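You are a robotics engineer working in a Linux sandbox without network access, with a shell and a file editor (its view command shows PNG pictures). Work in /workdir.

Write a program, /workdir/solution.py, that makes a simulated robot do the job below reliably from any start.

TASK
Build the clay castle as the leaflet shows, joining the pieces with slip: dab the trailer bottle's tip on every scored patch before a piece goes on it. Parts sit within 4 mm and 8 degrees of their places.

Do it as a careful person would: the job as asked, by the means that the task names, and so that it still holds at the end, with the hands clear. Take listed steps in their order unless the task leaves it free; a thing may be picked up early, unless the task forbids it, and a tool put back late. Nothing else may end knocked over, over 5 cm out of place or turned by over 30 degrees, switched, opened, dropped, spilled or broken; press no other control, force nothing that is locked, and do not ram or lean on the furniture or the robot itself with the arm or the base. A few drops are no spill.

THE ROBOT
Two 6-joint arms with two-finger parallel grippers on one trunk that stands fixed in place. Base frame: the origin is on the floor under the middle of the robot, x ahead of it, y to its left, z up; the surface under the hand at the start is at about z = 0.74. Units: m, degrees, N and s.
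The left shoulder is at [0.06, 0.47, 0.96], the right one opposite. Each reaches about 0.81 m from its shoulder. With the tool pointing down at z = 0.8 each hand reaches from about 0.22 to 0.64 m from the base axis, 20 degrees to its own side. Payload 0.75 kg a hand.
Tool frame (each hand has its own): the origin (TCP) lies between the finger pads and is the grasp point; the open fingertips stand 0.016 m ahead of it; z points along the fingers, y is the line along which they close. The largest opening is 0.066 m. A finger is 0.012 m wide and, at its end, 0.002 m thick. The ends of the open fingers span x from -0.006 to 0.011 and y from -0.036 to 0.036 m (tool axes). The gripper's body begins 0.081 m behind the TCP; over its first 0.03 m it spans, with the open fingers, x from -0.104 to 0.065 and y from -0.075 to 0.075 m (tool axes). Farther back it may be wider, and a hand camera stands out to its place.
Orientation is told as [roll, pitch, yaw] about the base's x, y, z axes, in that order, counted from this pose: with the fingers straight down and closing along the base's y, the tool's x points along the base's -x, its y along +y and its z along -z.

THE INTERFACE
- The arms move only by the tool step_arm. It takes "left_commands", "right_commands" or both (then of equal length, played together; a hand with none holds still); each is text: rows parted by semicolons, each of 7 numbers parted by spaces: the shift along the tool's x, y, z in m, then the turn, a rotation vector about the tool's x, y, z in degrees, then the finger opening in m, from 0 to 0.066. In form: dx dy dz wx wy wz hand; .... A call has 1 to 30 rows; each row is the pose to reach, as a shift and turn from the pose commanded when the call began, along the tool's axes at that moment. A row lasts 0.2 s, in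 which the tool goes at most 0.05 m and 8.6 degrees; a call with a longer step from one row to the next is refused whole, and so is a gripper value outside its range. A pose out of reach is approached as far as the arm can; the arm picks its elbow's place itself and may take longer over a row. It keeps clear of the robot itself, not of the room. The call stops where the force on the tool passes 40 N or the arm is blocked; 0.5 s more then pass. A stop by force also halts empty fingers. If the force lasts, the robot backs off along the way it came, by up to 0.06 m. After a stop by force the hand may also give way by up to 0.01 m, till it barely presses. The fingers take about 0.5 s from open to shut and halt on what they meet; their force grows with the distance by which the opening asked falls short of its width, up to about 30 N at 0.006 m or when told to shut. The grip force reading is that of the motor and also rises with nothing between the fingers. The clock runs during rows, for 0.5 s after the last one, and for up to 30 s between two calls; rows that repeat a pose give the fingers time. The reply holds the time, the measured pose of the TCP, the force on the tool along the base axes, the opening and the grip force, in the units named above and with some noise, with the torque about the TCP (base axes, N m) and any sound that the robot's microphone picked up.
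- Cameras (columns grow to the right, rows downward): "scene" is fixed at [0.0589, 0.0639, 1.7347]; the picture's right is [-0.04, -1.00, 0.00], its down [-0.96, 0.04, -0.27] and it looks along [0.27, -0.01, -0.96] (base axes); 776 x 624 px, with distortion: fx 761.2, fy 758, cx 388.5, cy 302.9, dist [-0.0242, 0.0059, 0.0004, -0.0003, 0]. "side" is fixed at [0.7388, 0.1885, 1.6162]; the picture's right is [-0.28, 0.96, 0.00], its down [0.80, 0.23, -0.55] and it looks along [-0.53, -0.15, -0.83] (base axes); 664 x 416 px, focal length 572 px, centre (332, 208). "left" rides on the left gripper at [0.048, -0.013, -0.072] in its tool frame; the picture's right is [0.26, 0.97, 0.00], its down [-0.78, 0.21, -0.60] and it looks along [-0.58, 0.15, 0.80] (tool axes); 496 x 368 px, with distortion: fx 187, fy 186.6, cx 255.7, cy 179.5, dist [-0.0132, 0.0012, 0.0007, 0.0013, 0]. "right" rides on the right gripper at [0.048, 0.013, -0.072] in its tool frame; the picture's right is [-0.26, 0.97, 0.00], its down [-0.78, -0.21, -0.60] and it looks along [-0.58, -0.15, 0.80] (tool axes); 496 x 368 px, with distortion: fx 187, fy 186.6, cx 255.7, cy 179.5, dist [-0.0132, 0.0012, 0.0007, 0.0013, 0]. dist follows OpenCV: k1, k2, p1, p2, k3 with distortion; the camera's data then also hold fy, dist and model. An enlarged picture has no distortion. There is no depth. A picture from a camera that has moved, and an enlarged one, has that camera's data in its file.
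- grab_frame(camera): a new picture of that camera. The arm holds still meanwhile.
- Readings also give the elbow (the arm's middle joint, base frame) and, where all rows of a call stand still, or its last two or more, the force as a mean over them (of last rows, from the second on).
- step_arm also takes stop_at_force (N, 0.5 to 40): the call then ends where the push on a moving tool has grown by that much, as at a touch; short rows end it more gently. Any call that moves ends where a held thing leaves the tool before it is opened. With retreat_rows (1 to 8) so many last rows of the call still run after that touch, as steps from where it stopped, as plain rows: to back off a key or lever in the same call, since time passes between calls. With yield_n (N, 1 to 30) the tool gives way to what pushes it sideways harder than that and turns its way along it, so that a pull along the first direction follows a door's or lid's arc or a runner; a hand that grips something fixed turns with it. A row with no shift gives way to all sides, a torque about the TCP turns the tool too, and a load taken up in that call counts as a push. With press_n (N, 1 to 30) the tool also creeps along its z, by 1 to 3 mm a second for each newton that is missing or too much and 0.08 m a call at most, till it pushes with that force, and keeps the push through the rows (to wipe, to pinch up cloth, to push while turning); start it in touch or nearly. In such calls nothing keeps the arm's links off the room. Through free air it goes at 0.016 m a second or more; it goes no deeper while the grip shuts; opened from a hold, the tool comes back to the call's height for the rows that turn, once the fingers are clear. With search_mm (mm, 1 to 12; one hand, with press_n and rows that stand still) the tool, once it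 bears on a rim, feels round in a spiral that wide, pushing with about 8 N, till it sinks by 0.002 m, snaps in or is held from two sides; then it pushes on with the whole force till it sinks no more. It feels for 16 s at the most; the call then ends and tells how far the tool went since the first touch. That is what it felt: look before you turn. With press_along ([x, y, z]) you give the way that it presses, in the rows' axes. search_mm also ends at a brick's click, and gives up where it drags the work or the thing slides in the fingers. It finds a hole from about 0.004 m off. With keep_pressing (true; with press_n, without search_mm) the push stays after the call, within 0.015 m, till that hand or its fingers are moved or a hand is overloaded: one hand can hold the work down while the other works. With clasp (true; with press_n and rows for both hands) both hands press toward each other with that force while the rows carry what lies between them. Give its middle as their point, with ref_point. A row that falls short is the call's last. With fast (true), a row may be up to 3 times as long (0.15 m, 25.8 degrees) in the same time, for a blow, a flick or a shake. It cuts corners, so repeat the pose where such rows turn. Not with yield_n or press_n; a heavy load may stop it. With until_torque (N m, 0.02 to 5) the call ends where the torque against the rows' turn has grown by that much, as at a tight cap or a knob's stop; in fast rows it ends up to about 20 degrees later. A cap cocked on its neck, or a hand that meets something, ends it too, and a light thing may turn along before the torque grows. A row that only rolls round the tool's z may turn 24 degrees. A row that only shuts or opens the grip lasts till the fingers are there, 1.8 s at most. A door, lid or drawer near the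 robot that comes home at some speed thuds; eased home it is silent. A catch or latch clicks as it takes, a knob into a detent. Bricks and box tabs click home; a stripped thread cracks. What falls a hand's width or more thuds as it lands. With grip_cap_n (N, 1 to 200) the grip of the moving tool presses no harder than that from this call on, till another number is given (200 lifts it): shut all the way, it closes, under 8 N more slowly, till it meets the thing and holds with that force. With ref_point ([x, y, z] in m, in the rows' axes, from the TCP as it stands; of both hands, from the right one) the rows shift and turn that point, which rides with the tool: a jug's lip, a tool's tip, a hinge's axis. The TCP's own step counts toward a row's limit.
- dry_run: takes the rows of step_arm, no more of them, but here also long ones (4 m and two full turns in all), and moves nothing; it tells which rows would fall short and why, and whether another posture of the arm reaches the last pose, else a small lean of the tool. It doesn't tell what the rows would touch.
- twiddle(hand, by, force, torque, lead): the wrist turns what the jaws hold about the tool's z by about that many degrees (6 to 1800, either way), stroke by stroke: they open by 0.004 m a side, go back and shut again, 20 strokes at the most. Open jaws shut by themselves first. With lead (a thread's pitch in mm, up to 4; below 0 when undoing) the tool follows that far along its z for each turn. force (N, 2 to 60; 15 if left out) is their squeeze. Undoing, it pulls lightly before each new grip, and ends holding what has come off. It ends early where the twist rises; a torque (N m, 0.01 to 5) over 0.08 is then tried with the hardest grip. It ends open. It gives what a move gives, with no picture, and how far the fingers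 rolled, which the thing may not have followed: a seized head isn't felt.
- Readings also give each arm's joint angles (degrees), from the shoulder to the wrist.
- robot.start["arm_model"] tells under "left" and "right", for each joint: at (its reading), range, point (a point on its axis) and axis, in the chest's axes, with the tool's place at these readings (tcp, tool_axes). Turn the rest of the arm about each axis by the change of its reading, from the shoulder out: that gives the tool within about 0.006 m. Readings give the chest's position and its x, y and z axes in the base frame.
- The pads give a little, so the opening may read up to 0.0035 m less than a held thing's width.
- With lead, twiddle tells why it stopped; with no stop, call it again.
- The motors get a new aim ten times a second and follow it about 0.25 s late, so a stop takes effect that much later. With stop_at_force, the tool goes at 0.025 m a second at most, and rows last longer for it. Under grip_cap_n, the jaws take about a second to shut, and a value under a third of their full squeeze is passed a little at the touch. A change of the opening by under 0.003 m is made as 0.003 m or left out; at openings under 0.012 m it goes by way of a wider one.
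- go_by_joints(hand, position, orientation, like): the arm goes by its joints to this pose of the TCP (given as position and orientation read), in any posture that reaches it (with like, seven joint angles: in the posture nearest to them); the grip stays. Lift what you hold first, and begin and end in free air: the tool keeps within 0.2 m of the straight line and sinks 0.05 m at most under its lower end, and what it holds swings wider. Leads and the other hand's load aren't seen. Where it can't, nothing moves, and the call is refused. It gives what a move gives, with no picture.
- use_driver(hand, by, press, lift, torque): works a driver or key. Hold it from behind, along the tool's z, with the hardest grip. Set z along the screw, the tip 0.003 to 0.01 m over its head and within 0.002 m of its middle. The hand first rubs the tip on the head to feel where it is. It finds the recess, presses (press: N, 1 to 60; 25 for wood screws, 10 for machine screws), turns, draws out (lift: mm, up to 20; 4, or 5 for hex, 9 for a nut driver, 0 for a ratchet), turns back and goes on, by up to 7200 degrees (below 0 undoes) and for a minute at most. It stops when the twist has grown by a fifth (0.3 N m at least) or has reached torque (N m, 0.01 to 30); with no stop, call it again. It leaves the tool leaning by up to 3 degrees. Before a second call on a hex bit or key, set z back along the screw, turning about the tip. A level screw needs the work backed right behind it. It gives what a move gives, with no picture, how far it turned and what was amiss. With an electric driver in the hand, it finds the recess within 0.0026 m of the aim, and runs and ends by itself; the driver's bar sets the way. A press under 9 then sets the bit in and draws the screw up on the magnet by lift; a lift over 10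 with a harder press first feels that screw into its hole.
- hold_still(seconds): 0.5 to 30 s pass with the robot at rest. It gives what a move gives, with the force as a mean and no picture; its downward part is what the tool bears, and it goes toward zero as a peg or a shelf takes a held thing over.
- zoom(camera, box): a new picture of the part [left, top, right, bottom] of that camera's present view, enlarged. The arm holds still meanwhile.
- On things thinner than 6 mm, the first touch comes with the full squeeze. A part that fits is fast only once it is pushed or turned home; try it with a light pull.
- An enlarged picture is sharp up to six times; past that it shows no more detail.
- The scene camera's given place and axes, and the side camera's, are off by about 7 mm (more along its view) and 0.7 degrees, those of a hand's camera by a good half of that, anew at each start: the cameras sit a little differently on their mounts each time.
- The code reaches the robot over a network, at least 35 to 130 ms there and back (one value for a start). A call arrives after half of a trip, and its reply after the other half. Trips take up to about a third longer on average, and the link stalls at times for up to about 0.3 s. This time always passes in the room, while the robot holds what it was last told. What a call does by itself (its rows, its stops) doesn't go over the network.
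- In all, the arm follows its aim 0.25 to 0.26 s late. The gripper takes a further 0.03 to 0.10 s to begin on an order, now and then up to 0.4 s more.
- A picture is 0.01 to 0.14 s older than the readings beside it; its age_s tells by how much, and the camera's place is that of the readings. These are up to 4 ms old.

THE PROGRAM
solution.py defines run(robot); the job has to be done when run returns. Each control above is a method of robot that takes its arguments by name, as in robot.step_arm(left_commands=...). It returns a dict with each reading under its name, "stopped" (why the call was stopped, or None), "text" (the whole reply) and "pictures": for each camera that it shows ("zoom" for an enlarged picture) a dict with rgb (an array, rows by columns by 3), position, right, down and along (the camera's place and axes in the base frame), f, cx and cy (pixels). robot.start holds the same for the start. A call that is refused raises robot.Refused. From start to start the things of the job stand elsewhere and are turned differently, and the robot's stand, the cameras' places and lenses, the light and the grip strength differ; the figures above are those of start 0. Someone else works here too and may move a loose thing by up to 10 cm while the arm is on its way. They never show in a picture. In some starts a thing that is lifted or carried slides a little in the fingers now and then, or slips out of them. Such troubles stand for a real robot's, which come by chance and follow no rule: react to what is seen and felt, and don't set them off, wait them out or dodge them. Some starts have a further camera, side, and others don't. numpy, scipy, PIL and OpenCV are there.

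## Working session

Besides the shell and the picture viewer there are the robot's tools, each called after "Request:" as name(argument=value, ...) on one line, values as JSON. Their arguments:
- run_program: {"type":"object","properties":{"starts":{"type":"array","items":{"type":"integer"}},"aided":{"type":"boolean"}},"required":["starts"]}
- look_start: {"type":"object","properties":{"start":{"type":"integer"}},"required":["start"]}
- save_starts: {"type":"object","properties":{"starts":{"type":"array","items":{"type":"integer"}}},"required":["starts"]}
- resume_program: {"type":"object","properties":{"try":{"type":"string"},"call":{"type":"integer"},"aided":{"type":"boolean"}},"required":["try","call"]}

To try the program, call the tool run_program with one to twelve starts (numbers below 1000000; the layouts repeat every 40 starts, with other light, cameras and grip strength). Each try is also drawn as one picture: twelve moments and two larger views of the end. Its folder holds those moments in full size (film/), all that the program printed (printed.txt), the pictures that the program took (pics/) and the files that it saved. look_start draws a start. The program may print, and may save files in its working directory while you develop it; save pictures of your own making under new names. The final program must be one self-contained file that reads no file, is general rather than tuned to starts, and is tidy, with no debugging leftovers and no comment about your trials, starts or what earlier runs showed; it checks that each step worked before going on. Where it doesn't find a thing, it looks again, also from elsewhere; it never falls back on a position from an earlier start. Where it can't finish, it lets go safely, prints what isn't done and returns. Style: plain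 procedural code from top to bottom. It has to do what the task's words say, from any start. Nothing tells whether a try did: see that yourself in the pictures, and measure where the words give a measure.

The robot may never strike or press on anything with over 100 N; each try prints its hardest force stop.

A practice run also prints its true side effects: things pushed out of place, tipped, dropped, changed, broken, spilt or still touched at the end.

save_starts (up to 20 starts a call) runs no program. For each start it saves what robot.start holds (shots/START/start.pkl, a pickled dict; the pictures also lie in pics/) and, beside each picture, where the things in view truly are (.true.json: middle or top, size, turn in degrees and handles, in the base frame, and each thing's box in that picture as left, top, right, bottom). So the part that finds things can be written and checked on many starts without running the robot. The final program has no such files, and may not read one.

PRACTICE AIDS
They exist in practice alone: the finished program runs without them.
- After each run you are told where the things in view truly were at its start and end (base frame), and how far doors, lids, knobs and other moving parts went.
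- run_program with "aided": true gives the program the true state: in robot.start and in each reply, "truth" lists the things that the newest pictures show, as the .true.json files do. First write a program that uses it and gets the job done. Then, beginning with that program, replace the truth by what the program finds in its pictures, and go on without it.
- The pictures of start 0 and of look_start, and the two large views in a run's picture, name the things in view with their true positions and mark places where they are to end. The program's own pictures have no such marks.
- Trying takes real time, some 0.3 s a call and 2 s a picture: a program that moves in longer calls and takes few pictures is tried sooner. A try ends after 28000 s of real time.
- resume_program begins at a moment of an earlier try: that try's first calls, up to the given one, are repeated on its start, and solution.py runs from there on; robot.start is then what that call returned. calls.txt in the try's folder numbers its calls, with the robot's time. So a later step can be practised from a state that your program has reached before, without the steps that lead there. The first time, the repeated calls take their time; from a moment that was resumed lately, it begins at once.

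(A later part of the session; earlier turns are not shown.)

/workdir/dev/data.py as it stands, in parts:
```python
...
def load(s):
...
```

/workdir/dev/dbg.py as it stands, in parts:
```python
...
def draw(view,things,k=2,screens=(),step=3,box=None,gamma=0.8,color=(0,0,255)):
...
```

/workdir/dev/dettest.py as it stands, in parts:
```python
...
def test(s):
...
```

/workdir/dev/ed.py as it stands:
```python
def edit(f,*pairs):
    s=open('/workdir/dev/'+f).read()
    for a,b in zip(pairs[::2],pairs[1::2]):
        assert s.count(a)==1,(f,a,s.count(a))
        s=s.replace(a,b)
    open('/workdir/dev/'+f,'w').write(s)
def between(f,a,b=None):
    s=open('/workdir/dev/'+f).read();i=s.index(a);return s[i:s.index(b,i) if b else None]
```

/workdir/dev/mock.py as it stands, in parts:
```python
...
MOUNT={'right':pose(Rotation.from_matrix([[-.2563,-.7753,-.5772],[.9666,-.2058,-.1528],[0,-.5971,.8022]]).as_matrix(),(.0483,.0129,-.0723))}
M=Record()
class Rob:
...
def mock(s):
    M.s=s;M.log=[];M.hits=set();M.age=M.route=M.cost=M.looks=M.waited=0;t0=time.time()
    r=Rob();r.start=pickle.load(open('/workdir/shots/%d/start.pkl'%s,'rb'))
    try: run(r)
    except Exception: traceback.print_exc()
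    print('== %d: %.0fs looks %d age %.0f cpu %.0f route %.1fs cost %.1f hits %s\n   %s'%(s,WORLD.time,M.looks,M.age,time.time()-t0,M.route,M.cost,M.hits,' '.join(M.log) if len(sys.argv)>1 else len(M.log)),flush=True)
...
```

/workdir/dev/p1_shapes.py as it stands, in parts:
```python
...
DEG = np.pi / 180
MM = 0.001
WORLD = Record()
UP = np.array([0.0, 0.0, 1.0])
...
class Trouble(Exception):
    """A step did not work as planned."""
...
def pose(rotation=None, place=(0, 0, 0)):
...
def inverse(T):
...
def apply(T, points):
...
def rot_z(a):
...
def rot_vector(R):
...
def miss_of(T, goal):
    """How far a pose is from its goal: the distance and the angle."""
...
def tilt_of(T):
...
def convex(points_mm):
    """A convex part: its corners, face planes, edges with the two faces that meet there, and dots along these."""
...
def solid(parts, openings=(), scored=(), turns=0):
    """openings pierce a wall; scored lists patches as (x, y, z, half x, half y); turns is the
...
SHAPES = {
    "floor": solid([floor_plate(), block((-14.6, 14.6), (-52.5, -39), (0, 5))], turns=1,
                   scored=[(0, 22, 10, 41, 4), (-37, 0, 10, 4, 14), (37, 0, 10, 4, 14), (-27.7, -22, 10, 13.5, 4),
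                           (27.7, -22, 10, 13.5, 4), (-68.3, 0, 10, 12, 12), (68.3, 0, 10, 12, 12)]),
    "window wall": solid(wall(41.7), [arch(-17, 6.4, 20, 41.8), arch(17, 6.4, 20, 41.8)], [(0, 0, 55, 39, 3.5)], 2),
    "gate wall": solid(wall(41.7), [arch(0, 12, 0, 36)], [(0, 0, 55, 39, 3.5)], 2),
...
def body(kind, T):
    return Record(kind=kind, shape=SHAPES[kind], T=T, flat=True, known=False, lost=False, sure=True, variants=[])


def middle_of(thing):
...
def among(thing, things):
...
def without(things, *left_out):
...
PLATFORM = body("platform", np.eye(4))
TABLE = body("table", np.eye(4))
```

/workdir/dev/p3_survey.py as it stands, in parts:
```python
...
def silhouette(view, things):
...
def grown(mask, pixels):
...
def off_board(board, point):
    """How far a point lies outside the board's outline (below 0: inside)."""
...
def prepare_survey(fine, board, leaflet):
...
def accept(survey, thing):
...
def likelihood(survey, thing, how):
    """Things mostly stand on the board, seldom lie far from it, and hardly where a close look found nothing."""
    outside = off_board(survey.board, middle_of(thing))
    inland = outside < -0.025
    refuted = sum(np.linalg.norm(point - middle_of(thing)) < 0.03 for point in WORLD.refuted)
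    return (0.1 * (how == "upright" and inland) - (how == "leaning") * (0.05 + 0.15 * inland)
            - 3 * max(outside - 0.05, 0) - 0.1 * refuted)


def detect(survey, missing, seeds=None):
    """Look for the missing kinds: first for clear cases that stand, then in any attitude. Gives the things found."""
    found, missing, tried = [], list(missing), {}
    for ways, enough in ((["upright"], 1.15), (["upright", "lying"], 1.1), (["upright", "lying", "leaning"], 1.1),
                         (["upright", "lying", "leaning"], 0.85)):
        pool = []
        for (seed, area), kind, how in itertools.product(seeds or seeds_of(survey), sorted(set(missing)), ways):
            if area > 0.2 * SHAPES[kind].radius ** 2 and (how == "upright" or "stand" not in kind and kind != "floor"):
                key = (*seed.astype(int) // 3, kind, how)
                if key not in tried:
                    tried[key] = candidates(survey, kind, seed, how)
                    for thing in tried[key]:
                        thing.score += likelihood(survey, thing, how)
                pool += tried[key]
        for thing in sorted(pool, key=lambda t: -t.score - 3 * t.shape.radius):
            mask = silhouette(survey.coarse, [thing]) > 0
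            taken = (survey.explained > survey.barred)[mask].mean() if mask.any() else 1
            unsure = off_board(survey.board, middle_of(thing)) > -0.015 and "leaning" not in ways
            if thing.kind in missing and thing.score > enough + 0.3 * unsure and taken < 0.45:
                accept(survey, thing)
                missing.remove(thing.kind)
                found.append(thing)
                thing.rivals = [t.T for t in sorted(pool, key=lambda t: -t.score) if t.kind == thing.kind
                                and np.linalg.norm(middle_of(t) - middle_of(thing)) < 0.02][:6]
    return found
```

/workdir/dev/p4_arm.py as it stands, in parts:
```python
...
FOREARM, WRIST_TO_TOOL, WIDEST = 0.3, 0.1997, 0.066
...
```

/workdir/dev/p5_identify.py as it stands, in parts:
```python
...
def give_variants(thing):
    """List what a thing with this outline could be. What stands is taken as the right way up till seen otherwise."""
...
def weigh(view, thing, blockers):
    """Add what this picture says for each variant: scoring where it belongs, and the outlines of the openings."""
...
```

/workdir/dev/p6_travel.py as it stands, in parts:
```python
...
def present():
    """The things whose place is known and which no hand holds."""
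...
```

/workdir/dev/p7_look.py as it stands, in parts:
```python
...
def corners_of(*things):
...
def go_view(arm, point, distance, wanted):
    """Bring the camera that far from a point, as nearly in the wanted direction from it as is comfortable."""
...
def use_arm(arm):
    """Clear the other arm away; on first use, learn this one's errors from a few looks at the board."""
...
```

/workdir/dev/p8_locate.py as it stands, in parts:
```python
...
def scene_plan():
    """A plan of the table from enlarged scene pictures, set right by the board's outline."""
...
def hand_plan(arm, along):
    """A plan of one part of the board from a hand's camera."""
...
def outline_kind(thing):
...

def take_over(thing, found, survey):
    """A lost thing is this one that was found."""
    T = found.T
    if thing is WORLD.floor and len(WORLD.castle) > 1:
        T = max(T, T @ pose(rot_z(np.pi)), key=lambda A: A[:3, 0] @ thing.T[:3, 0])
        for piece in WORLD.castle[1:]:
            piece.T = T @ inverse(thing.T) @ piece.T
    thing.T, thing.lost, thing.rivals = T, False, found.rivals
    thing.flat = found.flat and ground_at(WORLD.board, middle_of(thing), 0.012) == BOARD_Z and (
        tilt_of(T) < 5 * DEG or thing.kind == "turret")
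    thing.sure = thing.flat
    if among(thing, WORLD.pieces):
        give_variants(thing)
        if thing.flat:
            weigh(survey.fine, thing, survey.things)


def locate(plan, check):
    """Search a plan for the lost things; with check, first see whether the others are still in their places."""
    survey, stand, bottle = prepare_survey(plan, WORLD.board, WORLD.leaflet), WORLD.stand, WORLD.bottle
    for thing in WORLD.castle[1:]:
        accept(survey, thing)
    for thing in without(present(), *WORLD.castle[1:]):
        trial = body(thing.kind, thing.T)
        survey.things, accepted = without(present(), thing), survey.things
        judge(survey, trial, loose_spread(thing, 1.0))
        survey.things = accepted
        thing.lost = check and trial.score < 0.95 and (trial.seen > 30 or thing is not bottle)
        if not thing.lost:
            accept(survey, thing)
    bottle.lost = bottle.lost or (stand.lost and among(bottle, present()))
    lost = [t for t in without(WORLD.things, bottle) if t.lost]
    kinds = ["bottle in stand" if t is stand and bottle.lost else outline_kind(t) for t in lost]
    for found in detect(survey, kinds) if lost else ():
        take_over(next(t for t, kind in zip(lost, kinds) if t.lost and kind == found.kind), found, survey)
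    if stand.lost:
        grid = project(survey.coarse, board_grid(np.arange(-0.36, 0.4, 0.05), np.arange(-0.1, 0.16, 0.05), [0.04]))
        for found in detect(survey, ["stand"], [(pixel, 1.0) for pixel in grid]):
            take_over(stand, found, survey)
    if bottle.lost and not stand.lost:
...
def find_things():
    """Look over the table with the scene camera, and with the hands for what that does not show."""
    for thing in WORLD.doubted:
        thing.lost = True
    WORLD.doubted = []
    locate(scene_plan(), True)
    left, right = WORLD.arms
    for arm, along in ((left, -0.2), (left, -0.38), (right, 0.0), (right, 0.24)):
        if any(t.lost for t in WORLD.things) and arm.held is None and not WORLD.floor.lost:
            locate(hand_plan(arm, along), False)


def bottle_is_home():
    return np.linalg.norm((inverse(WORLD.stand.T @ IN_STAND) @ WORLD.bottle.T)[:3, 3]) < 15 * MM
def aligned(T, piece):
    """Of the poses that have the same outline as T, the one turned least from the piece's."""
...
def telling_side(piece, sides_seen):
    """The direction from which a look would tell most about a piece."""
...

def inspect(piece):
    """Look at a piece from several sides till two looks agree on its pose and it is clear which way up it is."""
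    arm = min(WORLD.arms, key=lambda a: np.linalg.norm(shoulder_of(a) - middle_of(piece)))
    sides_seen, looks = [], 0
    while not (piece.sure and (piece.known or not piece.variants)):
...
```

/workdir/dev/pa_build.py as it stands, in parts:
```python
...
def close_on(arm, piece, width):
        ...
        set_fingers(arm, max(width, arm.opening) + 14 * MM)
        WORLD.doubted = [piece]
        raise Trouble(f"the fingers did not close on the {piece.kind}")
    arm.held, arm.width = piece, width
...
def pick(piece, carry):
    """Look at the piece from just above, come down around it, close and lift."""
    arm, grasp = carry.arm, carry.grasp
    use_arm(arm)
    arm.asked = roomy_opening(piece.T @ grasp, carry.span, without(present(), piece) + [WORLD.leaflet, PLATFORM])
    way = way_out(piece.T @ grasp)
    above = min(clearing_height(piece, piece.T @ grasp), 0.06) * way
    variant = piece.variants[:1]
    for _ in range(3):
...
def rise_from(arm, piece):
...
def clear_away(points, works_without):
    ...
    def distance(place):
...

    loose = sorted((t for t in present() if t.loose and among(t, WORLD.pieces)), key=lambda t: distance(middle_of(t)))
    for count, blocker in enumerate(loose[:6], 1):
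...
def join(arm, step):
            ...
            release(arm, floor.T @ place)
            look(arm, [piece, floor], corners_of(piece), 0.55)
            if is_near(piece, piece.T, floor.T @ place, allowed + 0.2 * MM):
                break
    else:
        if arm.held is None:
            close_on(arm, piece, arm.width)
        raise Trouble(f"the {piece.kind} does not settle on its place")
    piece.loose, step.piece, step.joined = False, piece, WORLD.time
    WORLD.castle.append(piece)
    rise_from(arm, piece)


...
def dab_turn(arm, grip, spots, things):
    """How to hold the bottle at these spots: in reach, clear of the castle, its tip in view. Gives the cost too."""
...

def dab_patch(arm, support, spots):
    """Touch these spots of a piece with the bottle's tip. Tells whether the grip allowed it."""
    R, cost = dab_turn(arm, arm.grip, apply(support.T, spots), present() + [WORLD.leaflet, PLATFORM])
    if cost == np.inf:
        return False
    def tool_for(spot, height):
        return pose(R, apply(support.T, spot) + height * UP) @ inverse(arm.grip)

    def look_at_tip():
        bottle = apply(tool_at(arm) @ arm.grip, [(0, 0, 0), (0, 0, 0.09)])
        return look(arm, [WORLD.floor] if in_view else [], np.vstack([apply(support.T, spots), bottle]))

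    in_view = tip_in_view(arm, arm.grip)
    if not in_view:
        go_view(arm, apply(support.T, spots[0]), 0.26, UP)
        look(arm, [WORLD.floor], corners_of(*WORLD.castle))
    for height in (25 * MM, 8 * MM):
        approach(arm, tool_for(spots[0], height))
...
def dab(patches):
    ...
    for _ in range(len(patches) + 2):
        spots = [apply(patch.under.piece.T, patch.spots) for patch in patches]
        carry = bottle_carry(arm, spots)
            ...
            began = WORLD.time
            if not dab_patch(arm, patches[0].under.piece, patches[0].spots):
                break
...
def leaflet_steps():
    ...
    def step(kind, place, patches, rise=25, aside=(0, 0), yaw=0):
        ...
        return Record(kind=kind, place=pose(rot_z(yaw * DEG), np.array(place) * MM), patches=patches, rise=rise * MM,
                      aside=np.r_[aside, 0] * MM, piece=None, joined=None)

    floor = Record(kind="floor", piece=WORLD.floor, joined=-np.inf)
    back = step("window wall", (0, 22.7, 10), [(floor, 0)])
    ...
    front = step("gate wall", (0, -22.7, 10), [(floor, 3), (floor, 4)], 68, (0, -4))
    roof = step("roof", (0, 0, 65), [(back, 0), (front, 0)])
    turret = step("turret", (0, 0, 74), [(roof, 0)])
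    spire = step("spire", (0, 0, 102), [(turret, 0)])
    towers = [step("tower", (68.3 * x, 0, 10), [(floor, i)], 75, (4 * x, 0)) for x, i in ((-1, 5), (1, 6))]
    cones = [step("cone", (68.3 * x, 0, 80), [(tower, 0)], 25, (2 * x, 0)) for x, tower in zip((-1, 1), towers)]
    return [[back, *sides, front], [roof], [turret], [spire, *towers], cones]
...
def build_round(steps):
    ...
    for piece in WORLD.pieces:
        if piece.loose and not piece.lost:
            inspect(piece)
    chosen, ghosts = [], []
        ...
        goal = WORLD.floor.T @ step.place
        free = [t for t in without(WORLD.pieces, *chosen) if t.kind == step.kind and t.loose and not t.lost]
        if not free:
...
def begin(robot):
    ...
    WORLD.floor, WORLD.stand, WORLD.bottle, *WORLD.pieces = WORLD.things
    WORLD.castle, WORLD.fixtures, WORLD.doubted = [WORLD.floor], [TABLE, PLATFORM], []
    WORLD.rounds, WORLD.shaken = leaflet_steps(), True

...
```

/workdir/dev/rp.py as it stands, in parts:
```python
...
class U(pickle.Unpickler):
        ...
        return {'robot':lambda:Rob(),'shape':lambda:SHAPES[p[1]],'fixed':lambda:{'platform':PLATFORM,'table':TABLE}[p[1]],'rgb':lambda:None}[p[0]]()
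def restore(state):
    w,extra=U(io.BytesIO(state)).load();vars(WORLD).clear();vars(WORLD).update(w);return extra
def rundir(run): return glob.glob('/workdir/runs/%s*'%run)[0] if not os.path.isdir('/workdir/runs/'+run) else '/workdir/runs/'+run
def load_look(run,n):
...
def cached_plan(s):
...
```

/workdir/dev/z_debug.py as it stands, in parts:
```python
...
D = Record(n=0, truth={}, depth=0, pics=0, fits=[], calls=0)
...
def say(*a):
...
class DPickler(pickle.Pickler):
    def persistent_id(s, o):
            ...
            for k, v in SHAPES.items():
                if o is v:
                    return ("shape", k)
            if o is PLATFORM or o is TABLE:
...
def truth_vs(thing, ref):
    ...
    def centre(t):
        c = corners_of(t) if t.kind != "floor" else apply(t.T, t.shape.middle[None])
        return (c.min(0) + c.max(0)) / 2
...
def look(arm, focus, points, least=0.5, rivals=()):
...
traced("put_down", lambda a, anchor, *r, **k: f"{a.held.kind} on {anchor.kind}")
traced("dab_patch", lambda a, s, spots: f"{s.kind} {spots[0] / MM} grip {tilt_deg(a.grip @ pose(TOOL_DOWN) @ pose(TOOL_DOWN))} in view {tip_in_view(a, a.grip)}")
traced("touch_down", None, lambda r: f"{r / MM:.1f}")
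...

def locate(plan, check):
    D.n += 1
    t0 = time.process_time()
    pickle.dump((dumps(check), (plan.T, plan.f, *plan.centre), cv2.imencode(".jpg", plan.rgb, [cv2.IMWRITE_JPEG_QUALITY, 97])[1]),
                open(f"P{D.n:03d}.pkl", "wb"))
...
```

```bash
cd /workdir; cp -r dev dev_bak_1; cat > /tmp/e1.py <<'EOF'
import sys; sys.path.insert(0,'/workdir/dev')
from ed import *
f='p8_locate.py'
edit(f, between(f,'def take_over','def locate'), '''def take_over(thing, found, survey):
    """A lost thing is this one that was found."""
    T = found.T
    if thing is WORLD.floor and thing.shape.height > 0.02:
        T = max(T, T @ pose(rot_z(np.pi)), key=lambda A: A[:3, 0] @ thing.T[:3, 0])
    thing.T, thing.lost, thing.rivals = T, False, found.rivals
    thing.sure = thing.flat = found.flat and off_board(WORLD.board, middle_of(thing)) < -0.012 and (
        tilt_of(T) < 5 * DEG or thing.kind == "turret")
    if among(thing, WORLD.pieces):
        give_variants(thing)
        if thing.flat:
            weigh(survey.fine, thing, survey.things)
    elif thing is not WORLD.bottle:
        thing.sure = thing.flat = True


''',
'''    for thing in WORLD.castle[1:]:
        accept(survey, thing)
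    for thing in without(present(), *WORLD.castle[1:]):
''','''    for thing in present():
''',
'''        if not thing.lost:
            accept(survey, thing)
''','''        if not thing.lost:
            if check and thing.flat and miss_of(trial.T, thing.T)[0] > 4 * MM:
                thing.T = trial.T
            accept(survey, thing)
''',
'''    for thing in WORLD.doubted:
        thing.lost = True
    WORLD.doubted = []
    locate(scene_plan(), True)
''','''    locate(scene_plan(), True)
''',
'''            locate(hand_plan(arm, along), False)
''','''            locate(hand_plan(arm, along), False)
    for thing in WORLD.things:
        thing.missed = False
''',
between(f,'    sides_seen, looks = [], 0'),
'''    sides_seen, last = [], None
    while not (piece.sure and (piece.known or not piece.variants)):
        if len(sides_seen) == (3 if last is None else 6):
            if piece.sure:
                piece.known = True
                return
            piece.lost = True
            WORLD.refuted.append(middle_of(piece))
            raise Trouble(f"the {piece.kind} is not where it seemed to lie")
        use_arm(arm)
        arm.asked = WIDEST
        sides_seen.append(telling_side(piece, sides_seen))
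        go_view(arm, middle_of(piece), 0.14 + piece.shape.radius, sides_seen[-1])
        try:
            look(arm, [piece], corners_of(piece), 0.45,
                 [] if piece.sure else [piece.T] + [aligned(T, piece) for T in piece.rivals])
        except Trouble:
            if piece.sure:
                raise
            continue
        if last is not None and not piece.sure:
            last = aligned(last, piece)
            turned = rot_vector(last[:3, :3].T @ piece.T[:3, :3]) * [1, 1, piece.shape.turns > 0]
            piece.sure = (np.linalg.norm(apply(last, piece.shape.middle) - middle_of(piece)) < 6 * MM
                          and np.linalg.norm(turned) < 6 * DEG)
        last = piece.T
''')
edit('p1_shapes.py','''    return Record(kind=kind, shape=SHAPES[kind], T=T, flat=True, known=False, lost=False, sure=True, variants=[])
''','''    return Record(kind=kind, shape=SHAPES[kind], T=T, flat=True, known=False, lost=False, missed=False, sure=True,
                  variants=[])
''')
f='pa_build.py'
edit(f,'''        WORLD.doubted = [piece]
''','''        piece.lost = True
''',
'''    arm, grasp = carry.arm, carry.grasp
    use_arm(arm)
''','''    arm, grasp = carry.arm, carry.grasp
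    for thing in present():
        if thing.missed:
            raise Trouble(f"the {thing.kind} seems to have moved")
    use_arm(arm)
''',
'''sorted((t for t in present() if t.loose and among(t, WORLD.pieces)), key=lambda t: distance(middle_of(t)))''',
'''sorted((t for t in present() if among(t, WORLD.pieces)), key=lambda t: distance(middle_of(t)))''',
'''            look(arm, [piece, floor], corners_of(piece), 0.55)
''','''            try:
                look(arm, [piece, floor], corners_of(piece), 0.55)
            except Trouble:
                continue
''',
'''    piece.loose, step.piece, step.joined = False, piece, WORLD.time
    WORLD.castle.append(piece)
    rise_from(arm, piece)
''','''    step.seat, step.joined = inverse(floor.T) @ piece.T, WORLD.time
    floor.shape = SHAPES["floor"] = solid(
        floor.shape.parts + [convex(apply(step.seat, part.corners) / MM) for part in piece.shape.parts], turns=1)
    WORLD.things, WORLD.pieces = without(WORLD.things, piece), without(WORLD.pieces, piece)
    rise_from(arm, piece)
''',
'''def dab_patch(arm, support, spots):
    """Touch these spots of a piece with the bottle's tip. Tells whether the grip allowed it."""
    R, cost = dab_turn(arm, arm.grip, apply(support.T, spots), present() + [WORLD.leaflet, PLATFORM])
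''','''def dab_patch(arm, spots):
    """Touch these spots of the castle with the bottle's tip. Tells whether the grip allowed it."""
    floor = WORLD.floor
    R, cost = dab_turn(arm, arm.grip, apply(floor.T, spots), present() + [WORLD.leaflet, PLATFORM])
''',
'apply(support.T, spot) + height','apply(floor.T, spot) + height',
'''[(0, 0, 0), (0, 0, 0.09)])
        return look(arm, [WORLD.floor] if in_view else [], np.vstack([apply(support.T, spots), bottle]))
''','''[(0, 0, 0), (0, 0, 0.13)])
        return look(arm, [floor] if in_view else [], np.vstack([apply(floor.T, spots), bottle]))
''',
'''        go_view(arm, apply(support.T, spots[0]), 0.26, UP)
        look(arm, [WORLD.floor], corners_of(*WORLD.castle))
''','''        go_view(arm, apply(floor.T, spots[0]), 0.26, UP)
        look(arm, [floor], corners_of(floor))
''',
'apply(patch.under.piece.T, patch.spots) for patch in patches]','apply(WORLD.floor.T @ patch.under.seat, patch.spots) for patch in patches]',
'dab_patch(arm, patches[0].under.piece, patches[0].spots)','dab_patch(arm, apply(patches[0].under.seat, patches[0].spots))',
'piece=None, joined=None)','seat=None, joined=None)',
'Record(kind="floor", piece=WORLD.floor, joined=-np.inf)','Record(kind="floor", seat=np.eye(4), joined=-np.inf)',
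'(0, 0, 65)','(0, 0, 65.3)','(0, 0, 74)','(0, 0, 75.5)','(0, 0, 102)','(0, 0, 103.7)','0, 80), [(tower','0, 80.2), [(tower',
'''        if piece.loose and not piece.lost:
''','''        if not piece.lost:
''',
't.kind == step.kind and t.loose and not t.lost','t.kind == step.kind and not t.lost',
'''    WORLD.castle, WORLD.fixtures, WORLD.doubted = [WORLD.floor], [TABLE, PLATFORM], []
''','''    WORLD.fixtures, WORLD.refuted = [TABLE, PLATFORM], []
''')
f='z_debug.py'
edit(f,'''                if o is v:
''','''                if o is v and (k != "floor" or v.height < 0.02):
''',
'''apply(t.T, t.shape.middle[None])''','''apply(t.T, [[0, -.0065, .005]])''',
'''lambda a, s, spots: f"{s.kind} {spots[0] / MM}''','''lambda a, spots: f"{spots[0] / MM}''',
'''cv2.imencode(".jpg", plan.rgb, [cv2.IMWRITE_JPEG_QUALITY, 97])''','''cv2.imencode(".png", plan.rgb)''',
'''            say(s)
''','''            say(s, *[f"MISSED {t.kind}({t.seen},{t.match:.2f})" for t in getattr(D.view, "things", []) if t.missed])
''')
edit('rp.py','''def restore(state):
    w,extra=U(io.BytesIO(state)).load();vars(WORLD).clear();vars(WORLD).update(w);return extra
''','''FLOOR0=SHAPES['floor']
def restore(state):
    SHAPES['floor']=FLOOR0
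    w,extra=U(io.BytesIO(state)).load();vars(WORLD).clear();vars(WORLD).update(w);SHAPES['floor']=WORLD.floor.shape;return extra
''')
edit('mock.py','''    M.s=s;M.log''','''    SHAPES['floor']=FLOOR0
    M.s=s;M.log''','M=Record()','M=Record();FLOOR0=SHAPES["floor"]')
EOF
python3 /tmp/e1.py; grep -n "castle\b\|loose\b\|doubted\|ground_at\|\.piece\b" dev/p*.py | grep -v '"""'; cat dev/dbg.py; ./build.sh dev/z_debug.py
```

```text
dev/pa_build.py:137:    loose = sorted((t for t in present() if among(t, WORLD.pieces)), key=lambda t: distance(middle_of(t)))
dev/pa_build.py:138:    for count, blocker in enumerate(loose[:6], 1):
dev/pa_build.py:139:        if works_without(loose[:count]):
dev/pa_build.py:449:            print(f"Not done: a {step.kind} is not on the castle.")
import sys,os,glob,pickle,json,time
sys.path.insert(0,'/workdir');sys.path.insert(0,'/workdir/dev')
for _f in sorted(glob.glob('/workdir/dev/p[0-9a]_*.py')): exec(compile(open(_f).read(),_f,'exec'))
from mont import mont
from data import load
np.set_printoptions(precision=3,suppress=True,linewidth=200)
NAMES={'castle floor':'floor','gate wall':'gate wall','window wall':'window wall','short wall':'short wall','round tower':'tower','cone roof':'cone','battlement roof':'roof','square turret':'turret','pyramid spire':'spire','slip trailer bottle':'bottle','trailer stand':'stand','clay pieces board':'board'}
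def truth_bodies(ts,all=False):
    out={}
    for t in ts:
        if t['name'] in NAMES and (all or t['tilt']<3):
            k=NAMES[t['name']];R=rot_z(t['yaw']*DEG);b=body(k,pose(R,np.array(t['centre'])-R@SHAPES[k].middle));b.tilt=t['tilt'];b.c=np.array(t['centre'])
            if t['tilt']<3: b.T[2,3]=t['foot_top_z'][0]
            out[(k,tuple(np.round(t['centre'],2)))]=b
    return list(out.values())
def draw(view,things,k=2,screens=(),step=3,box=None,gamma=0.8,color=(0,0,255)):
    im=cv2.resize((255*(view.rgb[...,::-1]/255.)**gamma).astype(np.uint8),None,fx=k,fy=k,interpolation=cv2.INTER_CUBIC)
    for t in things:
        for u in edge_points(view,t,step,things,screens)[1]:
            cv2.circle(im,tuple(np.round(((u+.5)*k-.5)*4).astype(int)),3,color,-1,cv2.LINE_AA,2)
    if box: im=im[int(box[1]*k):int(box[3]*k),int(box[0]*k):int(box[2]*k)]
    return im
def mosaic_of(s):
    log=load(s)[0];raw=view_of(log[0]['pic']);board=find_board(raw)
    c=board.T[:2,3];m=plan_view(raw.T[:3,3],c-[0.2,0.42],c+[0.32,0.56],0.6*MM);paint(m,raw);like=m.rgb.copy()
    for e in log:
        if e['tag']=='tile': paint(m,view_of(e['pic']),like)
    allt={}
    for e in log:
        for t in e['truth'] or []: allt[t['name'],tuple(np.round(t['centre'],2))]=t
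    return m,board,list(allt.values())
2354 solution.py
```

```bash
cd /workdir; export OMP_NUM_THREADS=1; time python3 dev/dettest.py 2>&1 | tail -30
```

```text
0 23s [] low [('short wall', 1.26), ('tower', 1.27)]
2 35s [] low [('tower', 1.38), ('short wall', 1.41)]
4 19s [] low [('turret', 1.32), ('tower', 1.33)]
6 17s [] low [('tower', 1.3), ('short wall', 1.35)]
8 26s [] low [('turret', 1.29), ('tower', 1.42)]
9 24s [('short wall', 9, 107, 90)] low [('short wall', 1.13), ('tower', 1.22)]
11 27s [('turret', 270, 0, 27), ('short wall', 197, 0, 0)] low [('turret', 0.97), ('short wall', 1.16)]
12 20s [] low [('tower', 1.16), ('spire', 1.19)]
16 23s [] low [('short wall', 1.25), ('tower', 1.34)]
19 29s [] low [('turret', 1.33), ('short wall', 1.4)]
20 28s [] low [('tower', 1.23), ('short wall', 1.28)]
22 28s [] low [('tower', 1.27), ('tower', 1.28)]
24 28s [] low [('short wall', 1.33), ('cone', 1.45)]
27 40s [] low [('turret', 1.21), ('tower', 1.29)]
28 35s [('tower', 11, 98, 93)] low [('short wall', 1.23), ('short wall', 1.4)]
35 25s [] low [('tower', 1.26), ('window wall', 1.3)]
42 24s [] low [('short wall', 1.12), ('window wall', 1.32)]
43 22s [('turret', 362, 0, 0), ('tower', 358, 0, 27)] low [('tower', 1.11), ('turret', 1.15)]
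46 19s [] low [('tower', 1.23), ('short wall', 1.28)]
50 22s [] low [('short wall', 1.21), ('tower', 1.41)]
54 22s [] low [('cone', 1.21), ('tower', 1.24)]
61 24s [] low [('tower', 1.28), ('tower', 1.29)]
real	4m46.543s
user	9m8.304s
sys	0m6.809s
```

```bash
cd /workdir; export OMP_NUM_THREADS=1; cat > /tmp/dv.py <<'EOF'
exec(open('/workdir/dev/dettest.py').read().split("if __name__")[0])
ims=[]
def one(s):
    test(s)
    plan=cached_plan(s)[0]
    im=draw(plan,present(),1,step=4,color=(0,0,255))
    sv=prepare_survey(plan,WORLD.board,WORLD.leaflet)
    c=cv2.resize((sv.clay*255).astype(np.uint8),im.shape[1::-1]);
    return np.vstack([im[200:],np.dstack([c]*3)[200:]])
from multiprocessing import Pool
ims=Pool(2).map(one,[int(a) for a in sys.argv[1:]])
for s,im in zip(sys.argv[1:],ims): cv2.imwrite('/tmp/d%s.png'%s,im)
EOF
python3 /tmp/dv.py 11 43
```

```text
43 26s [('turret', 362, 0, 0), ('tower', 357, 0, 27)] low [('tower', 1.11), ('turret', 1.15)]
11 34s [('turret', 271, 0, 27), ('short wall', 197, 0, 0)] low [('turret', 0.97), ('short wall', 1.16)]
```

View /tmp/d11.png

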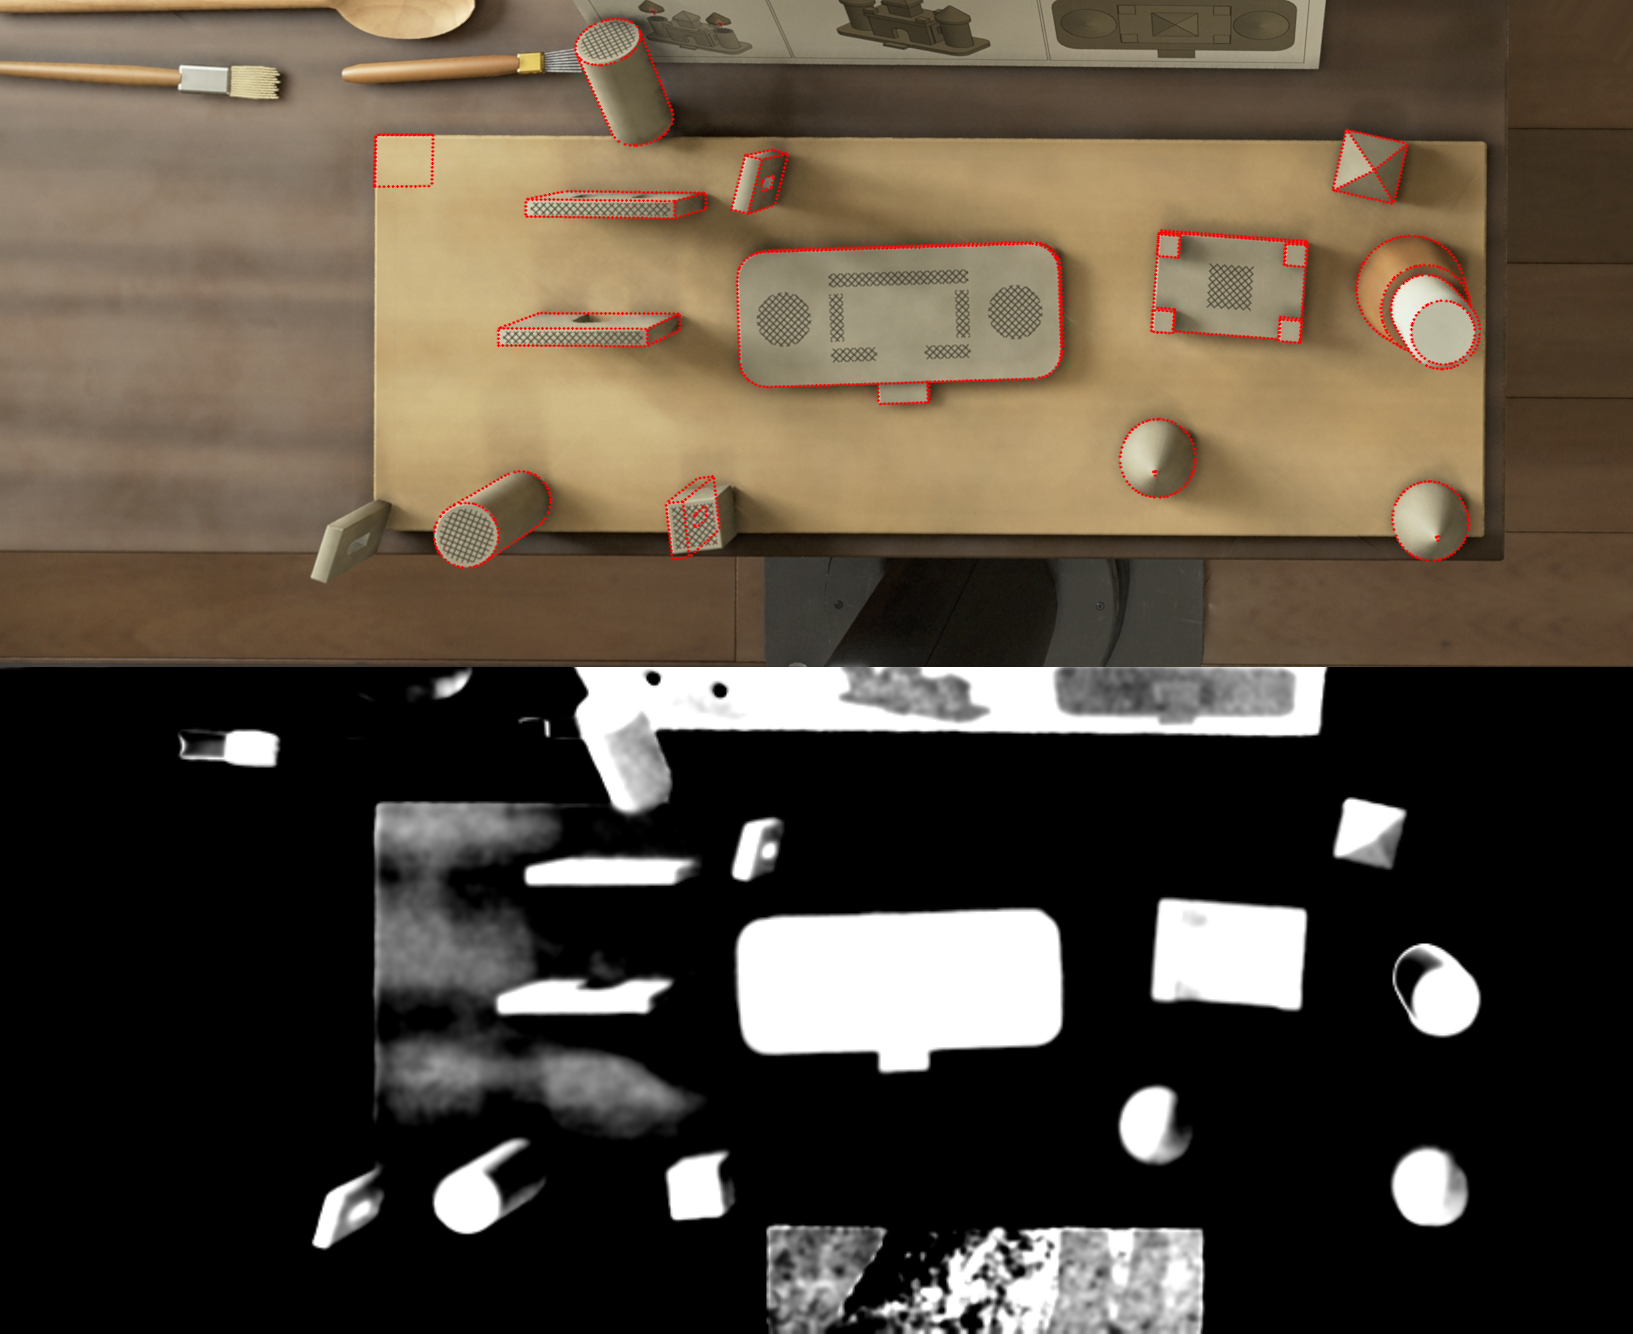

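View /tmp/d43.png

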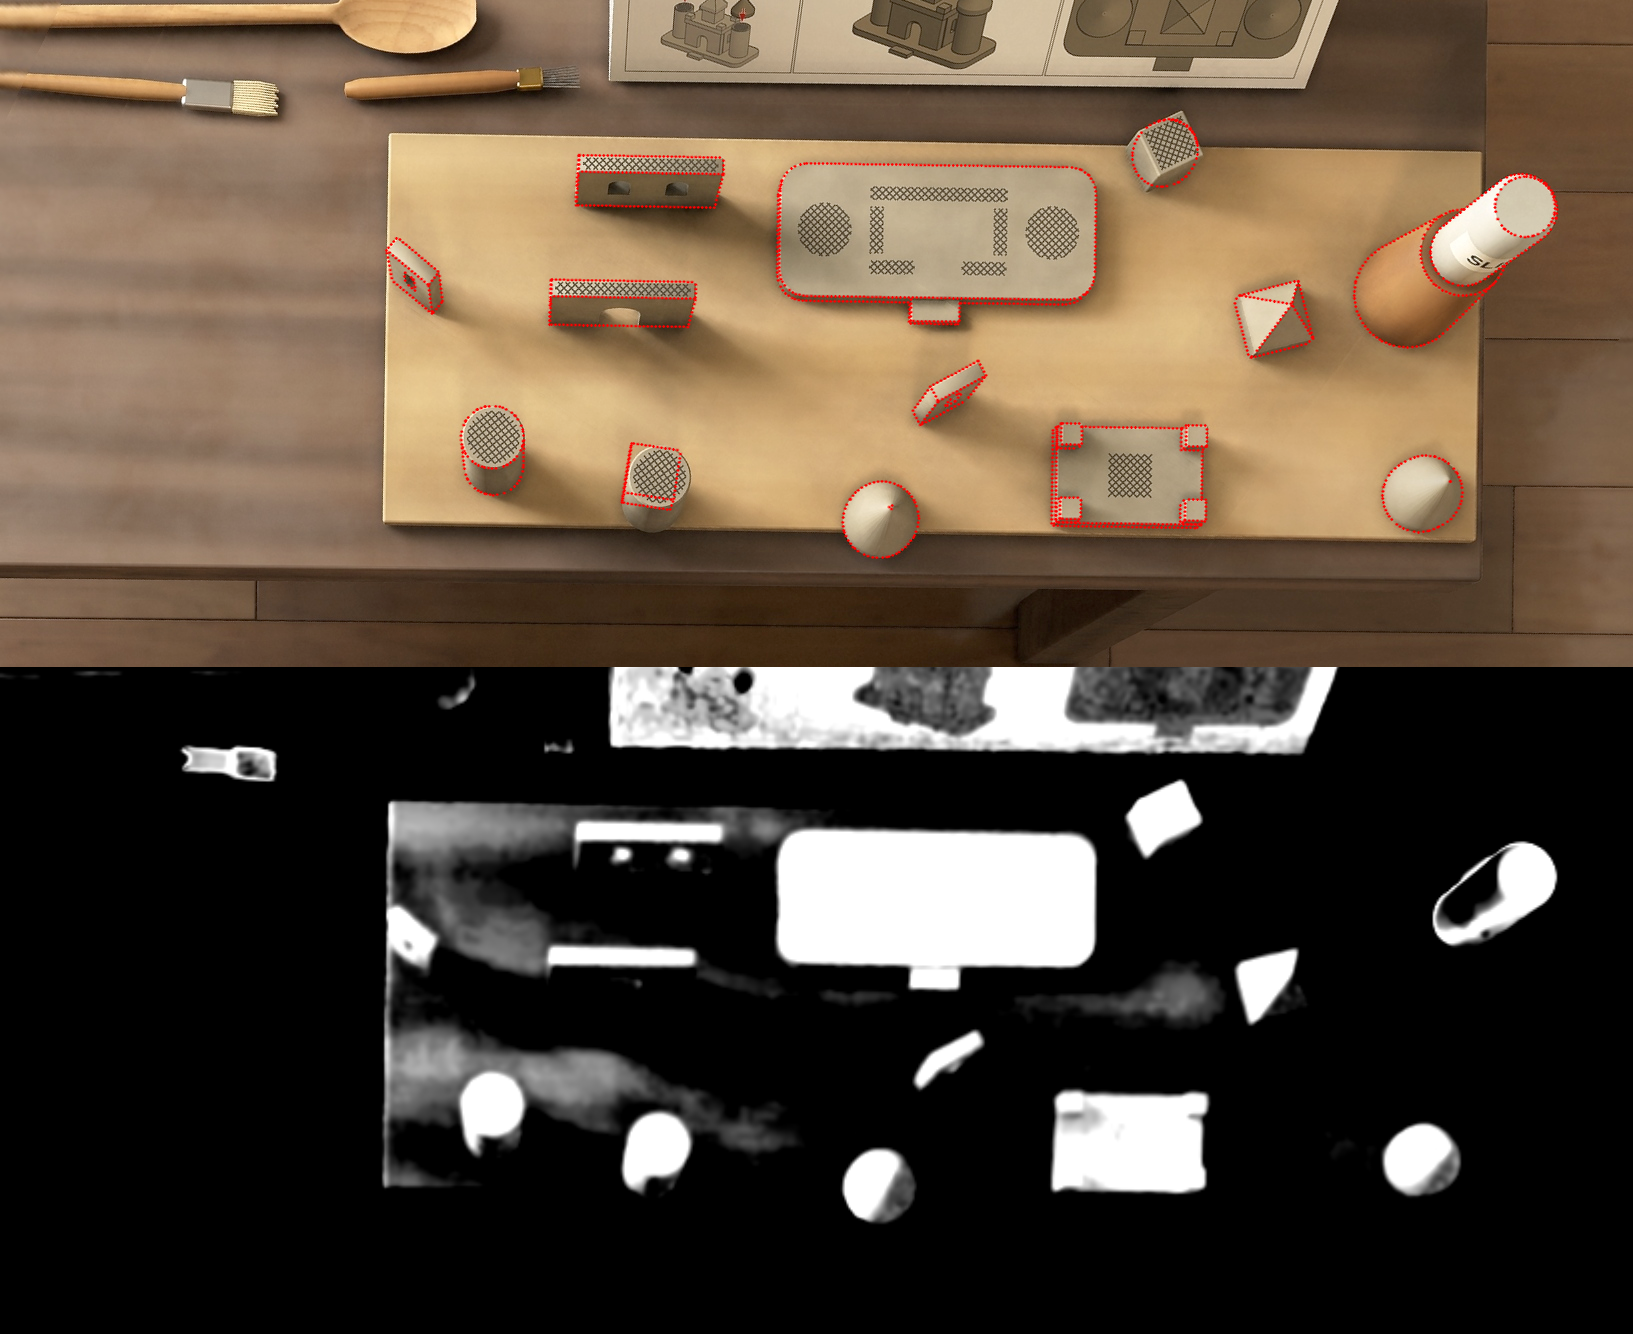

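```bash
cd /workdir; export OMP_NUM_THREADS=1; cat > /tmp/e1.py <<'EOF'
import sys; sys.path.insert(0,'/workdir/dev')
from ed import *
f='p3_survey.py'
edit(f,between(f,'        for thing in sorted(pool, key=lambda t: -t.score - 3'),'''        claimed = survey.explained > survey.barred
        for thing in sorted(pool, key=lambda t: -t.score - 3 * t.shape.radius):
            mask = silhouette(survey.coarse, [thing])
            if thing.kind not in missing or thing.score < enough or not mask.any() or claimed[mask > 0].mean() > 0.45:
                continue
            claimed |= grown(mask, 2) > 0
            if "leaning" in ways or off_board(survey.board, middle_of(thing)) < -0.015 or thing.score > enough + 0.3:
                accept(survey, thing)
                missing.remove(thing.kind)
                found.append(thing)
                thing.rivals = [t.T for t in sorted(pool, key=lambda t: -t.score) if t.kind == thing.kind
                                and np.linalg.norm(middle_of(t) - middle_of(thing)) < 0.02][:6]
    return found
''',
'''    refuted = sum(np.linalg.norm(point - middle_of(thing)) < 0.03 for point in WORLD.refuted)
''','''    refuted = sum(0.05 + 0.07 * (kind == thing.kind) for kind, point in WORLD.refuted
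                  if np.linalg.norm(point - middle_of(thing)) < 0.03)
''','- 0.1 * refuted)','- min(refuted, 0.3))')
edit('p8_locate.py','''            piece.lost = True
            WORLD.refuted.append(middle_of(piece))
''','''            refute(piece)
''','''def inspect(piece):''','''def refute(piece):
    piece.lost = True
    WORLD.refuted.append((outline_kind(piece), middle_of(piece)))


def inspect(piece):''',
'''            if piece.sure:
                raise
''','''            if piece.sure:
                refute(piece)
                raise
''')
EOF
python3 /tmp/e1.py; time python3 dev/dettest.py 2>&1 | tail -30
```

```text
0 28s [] low [('short wall', 1.26), ('tower', 1.27)]
2 44s [] low [('tower', 1.38), ('short wall', 1.41)]
4 23s [] low [('turret', 1.32), ('tower', 1.33)]
6 23s [] low [('tower', 1.3), ('short wall', 1.35)]
8 33s [] low [('turret', 1.29), ('tower', 1.42)]
9 32s [('short wall', 9, 107, 90)] low [('short wall', 1.13), ('tower', 1.22)]
11 32s [] low [('tower', 1.41), ('short wall', 1.41)]
12 25s [] low [('tower', 1.16), ('spire', 1.19)]
16 25s [] low [('short wall', 1.31), ('tower', 1.33)]
19 31s [] low [('turret', 1.33), ('short wall', 1.4)]
20 28s [] low [('tower', 1.23), ('short wall', 1.33)]
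22 24s [] low [('tower', 1.27), ('tower', 1.28)]
24 30s [] low [('short wall', 1.33), ('window wall', 1.45)]
27 38s [] low [('turret', 1.21), ('tower', 1.29)]
28 31s [('tower', 11, 98, 95)] low [('short wall', 1.23), ('short wall', 1.4)]
35 21s [] low [('tower', 1.26), ('window wall', 1.3)]
42 32s [('gate wall', 'LOST', 0, 0), ('short wall', 77, 0, 90)] low [('short wall', 1.17), ('tower', 1.27)]
43 27s [] low [('window wall', 1.28), ('short wall', 1.28)]
46 21s [] low [('tower', 1.23), ('short wall', 1.28)]
50 21s [] low [('short wall', 1.18), ('tower', 1.42)]
54 24s [] low [('tower', 1.24), ('short wall', 1.34)]
61 24s [] low [('tower', 1.28), ('tower', 1.29)]
real	5m11.855s
user	10m3.975s
sys	0m8.273s
```

```bash
cd /workdir; export OMP_NUM_THREADS=1; python3 /tmp/dv.py 42 9
```

```text
42 25s [] low [('short wall', 1.15), ('tower', 1.26)]
9 28s [('short wall', 9, 107, 90)] low [('short wall', 1.13), ('tower', 1.22)]
```

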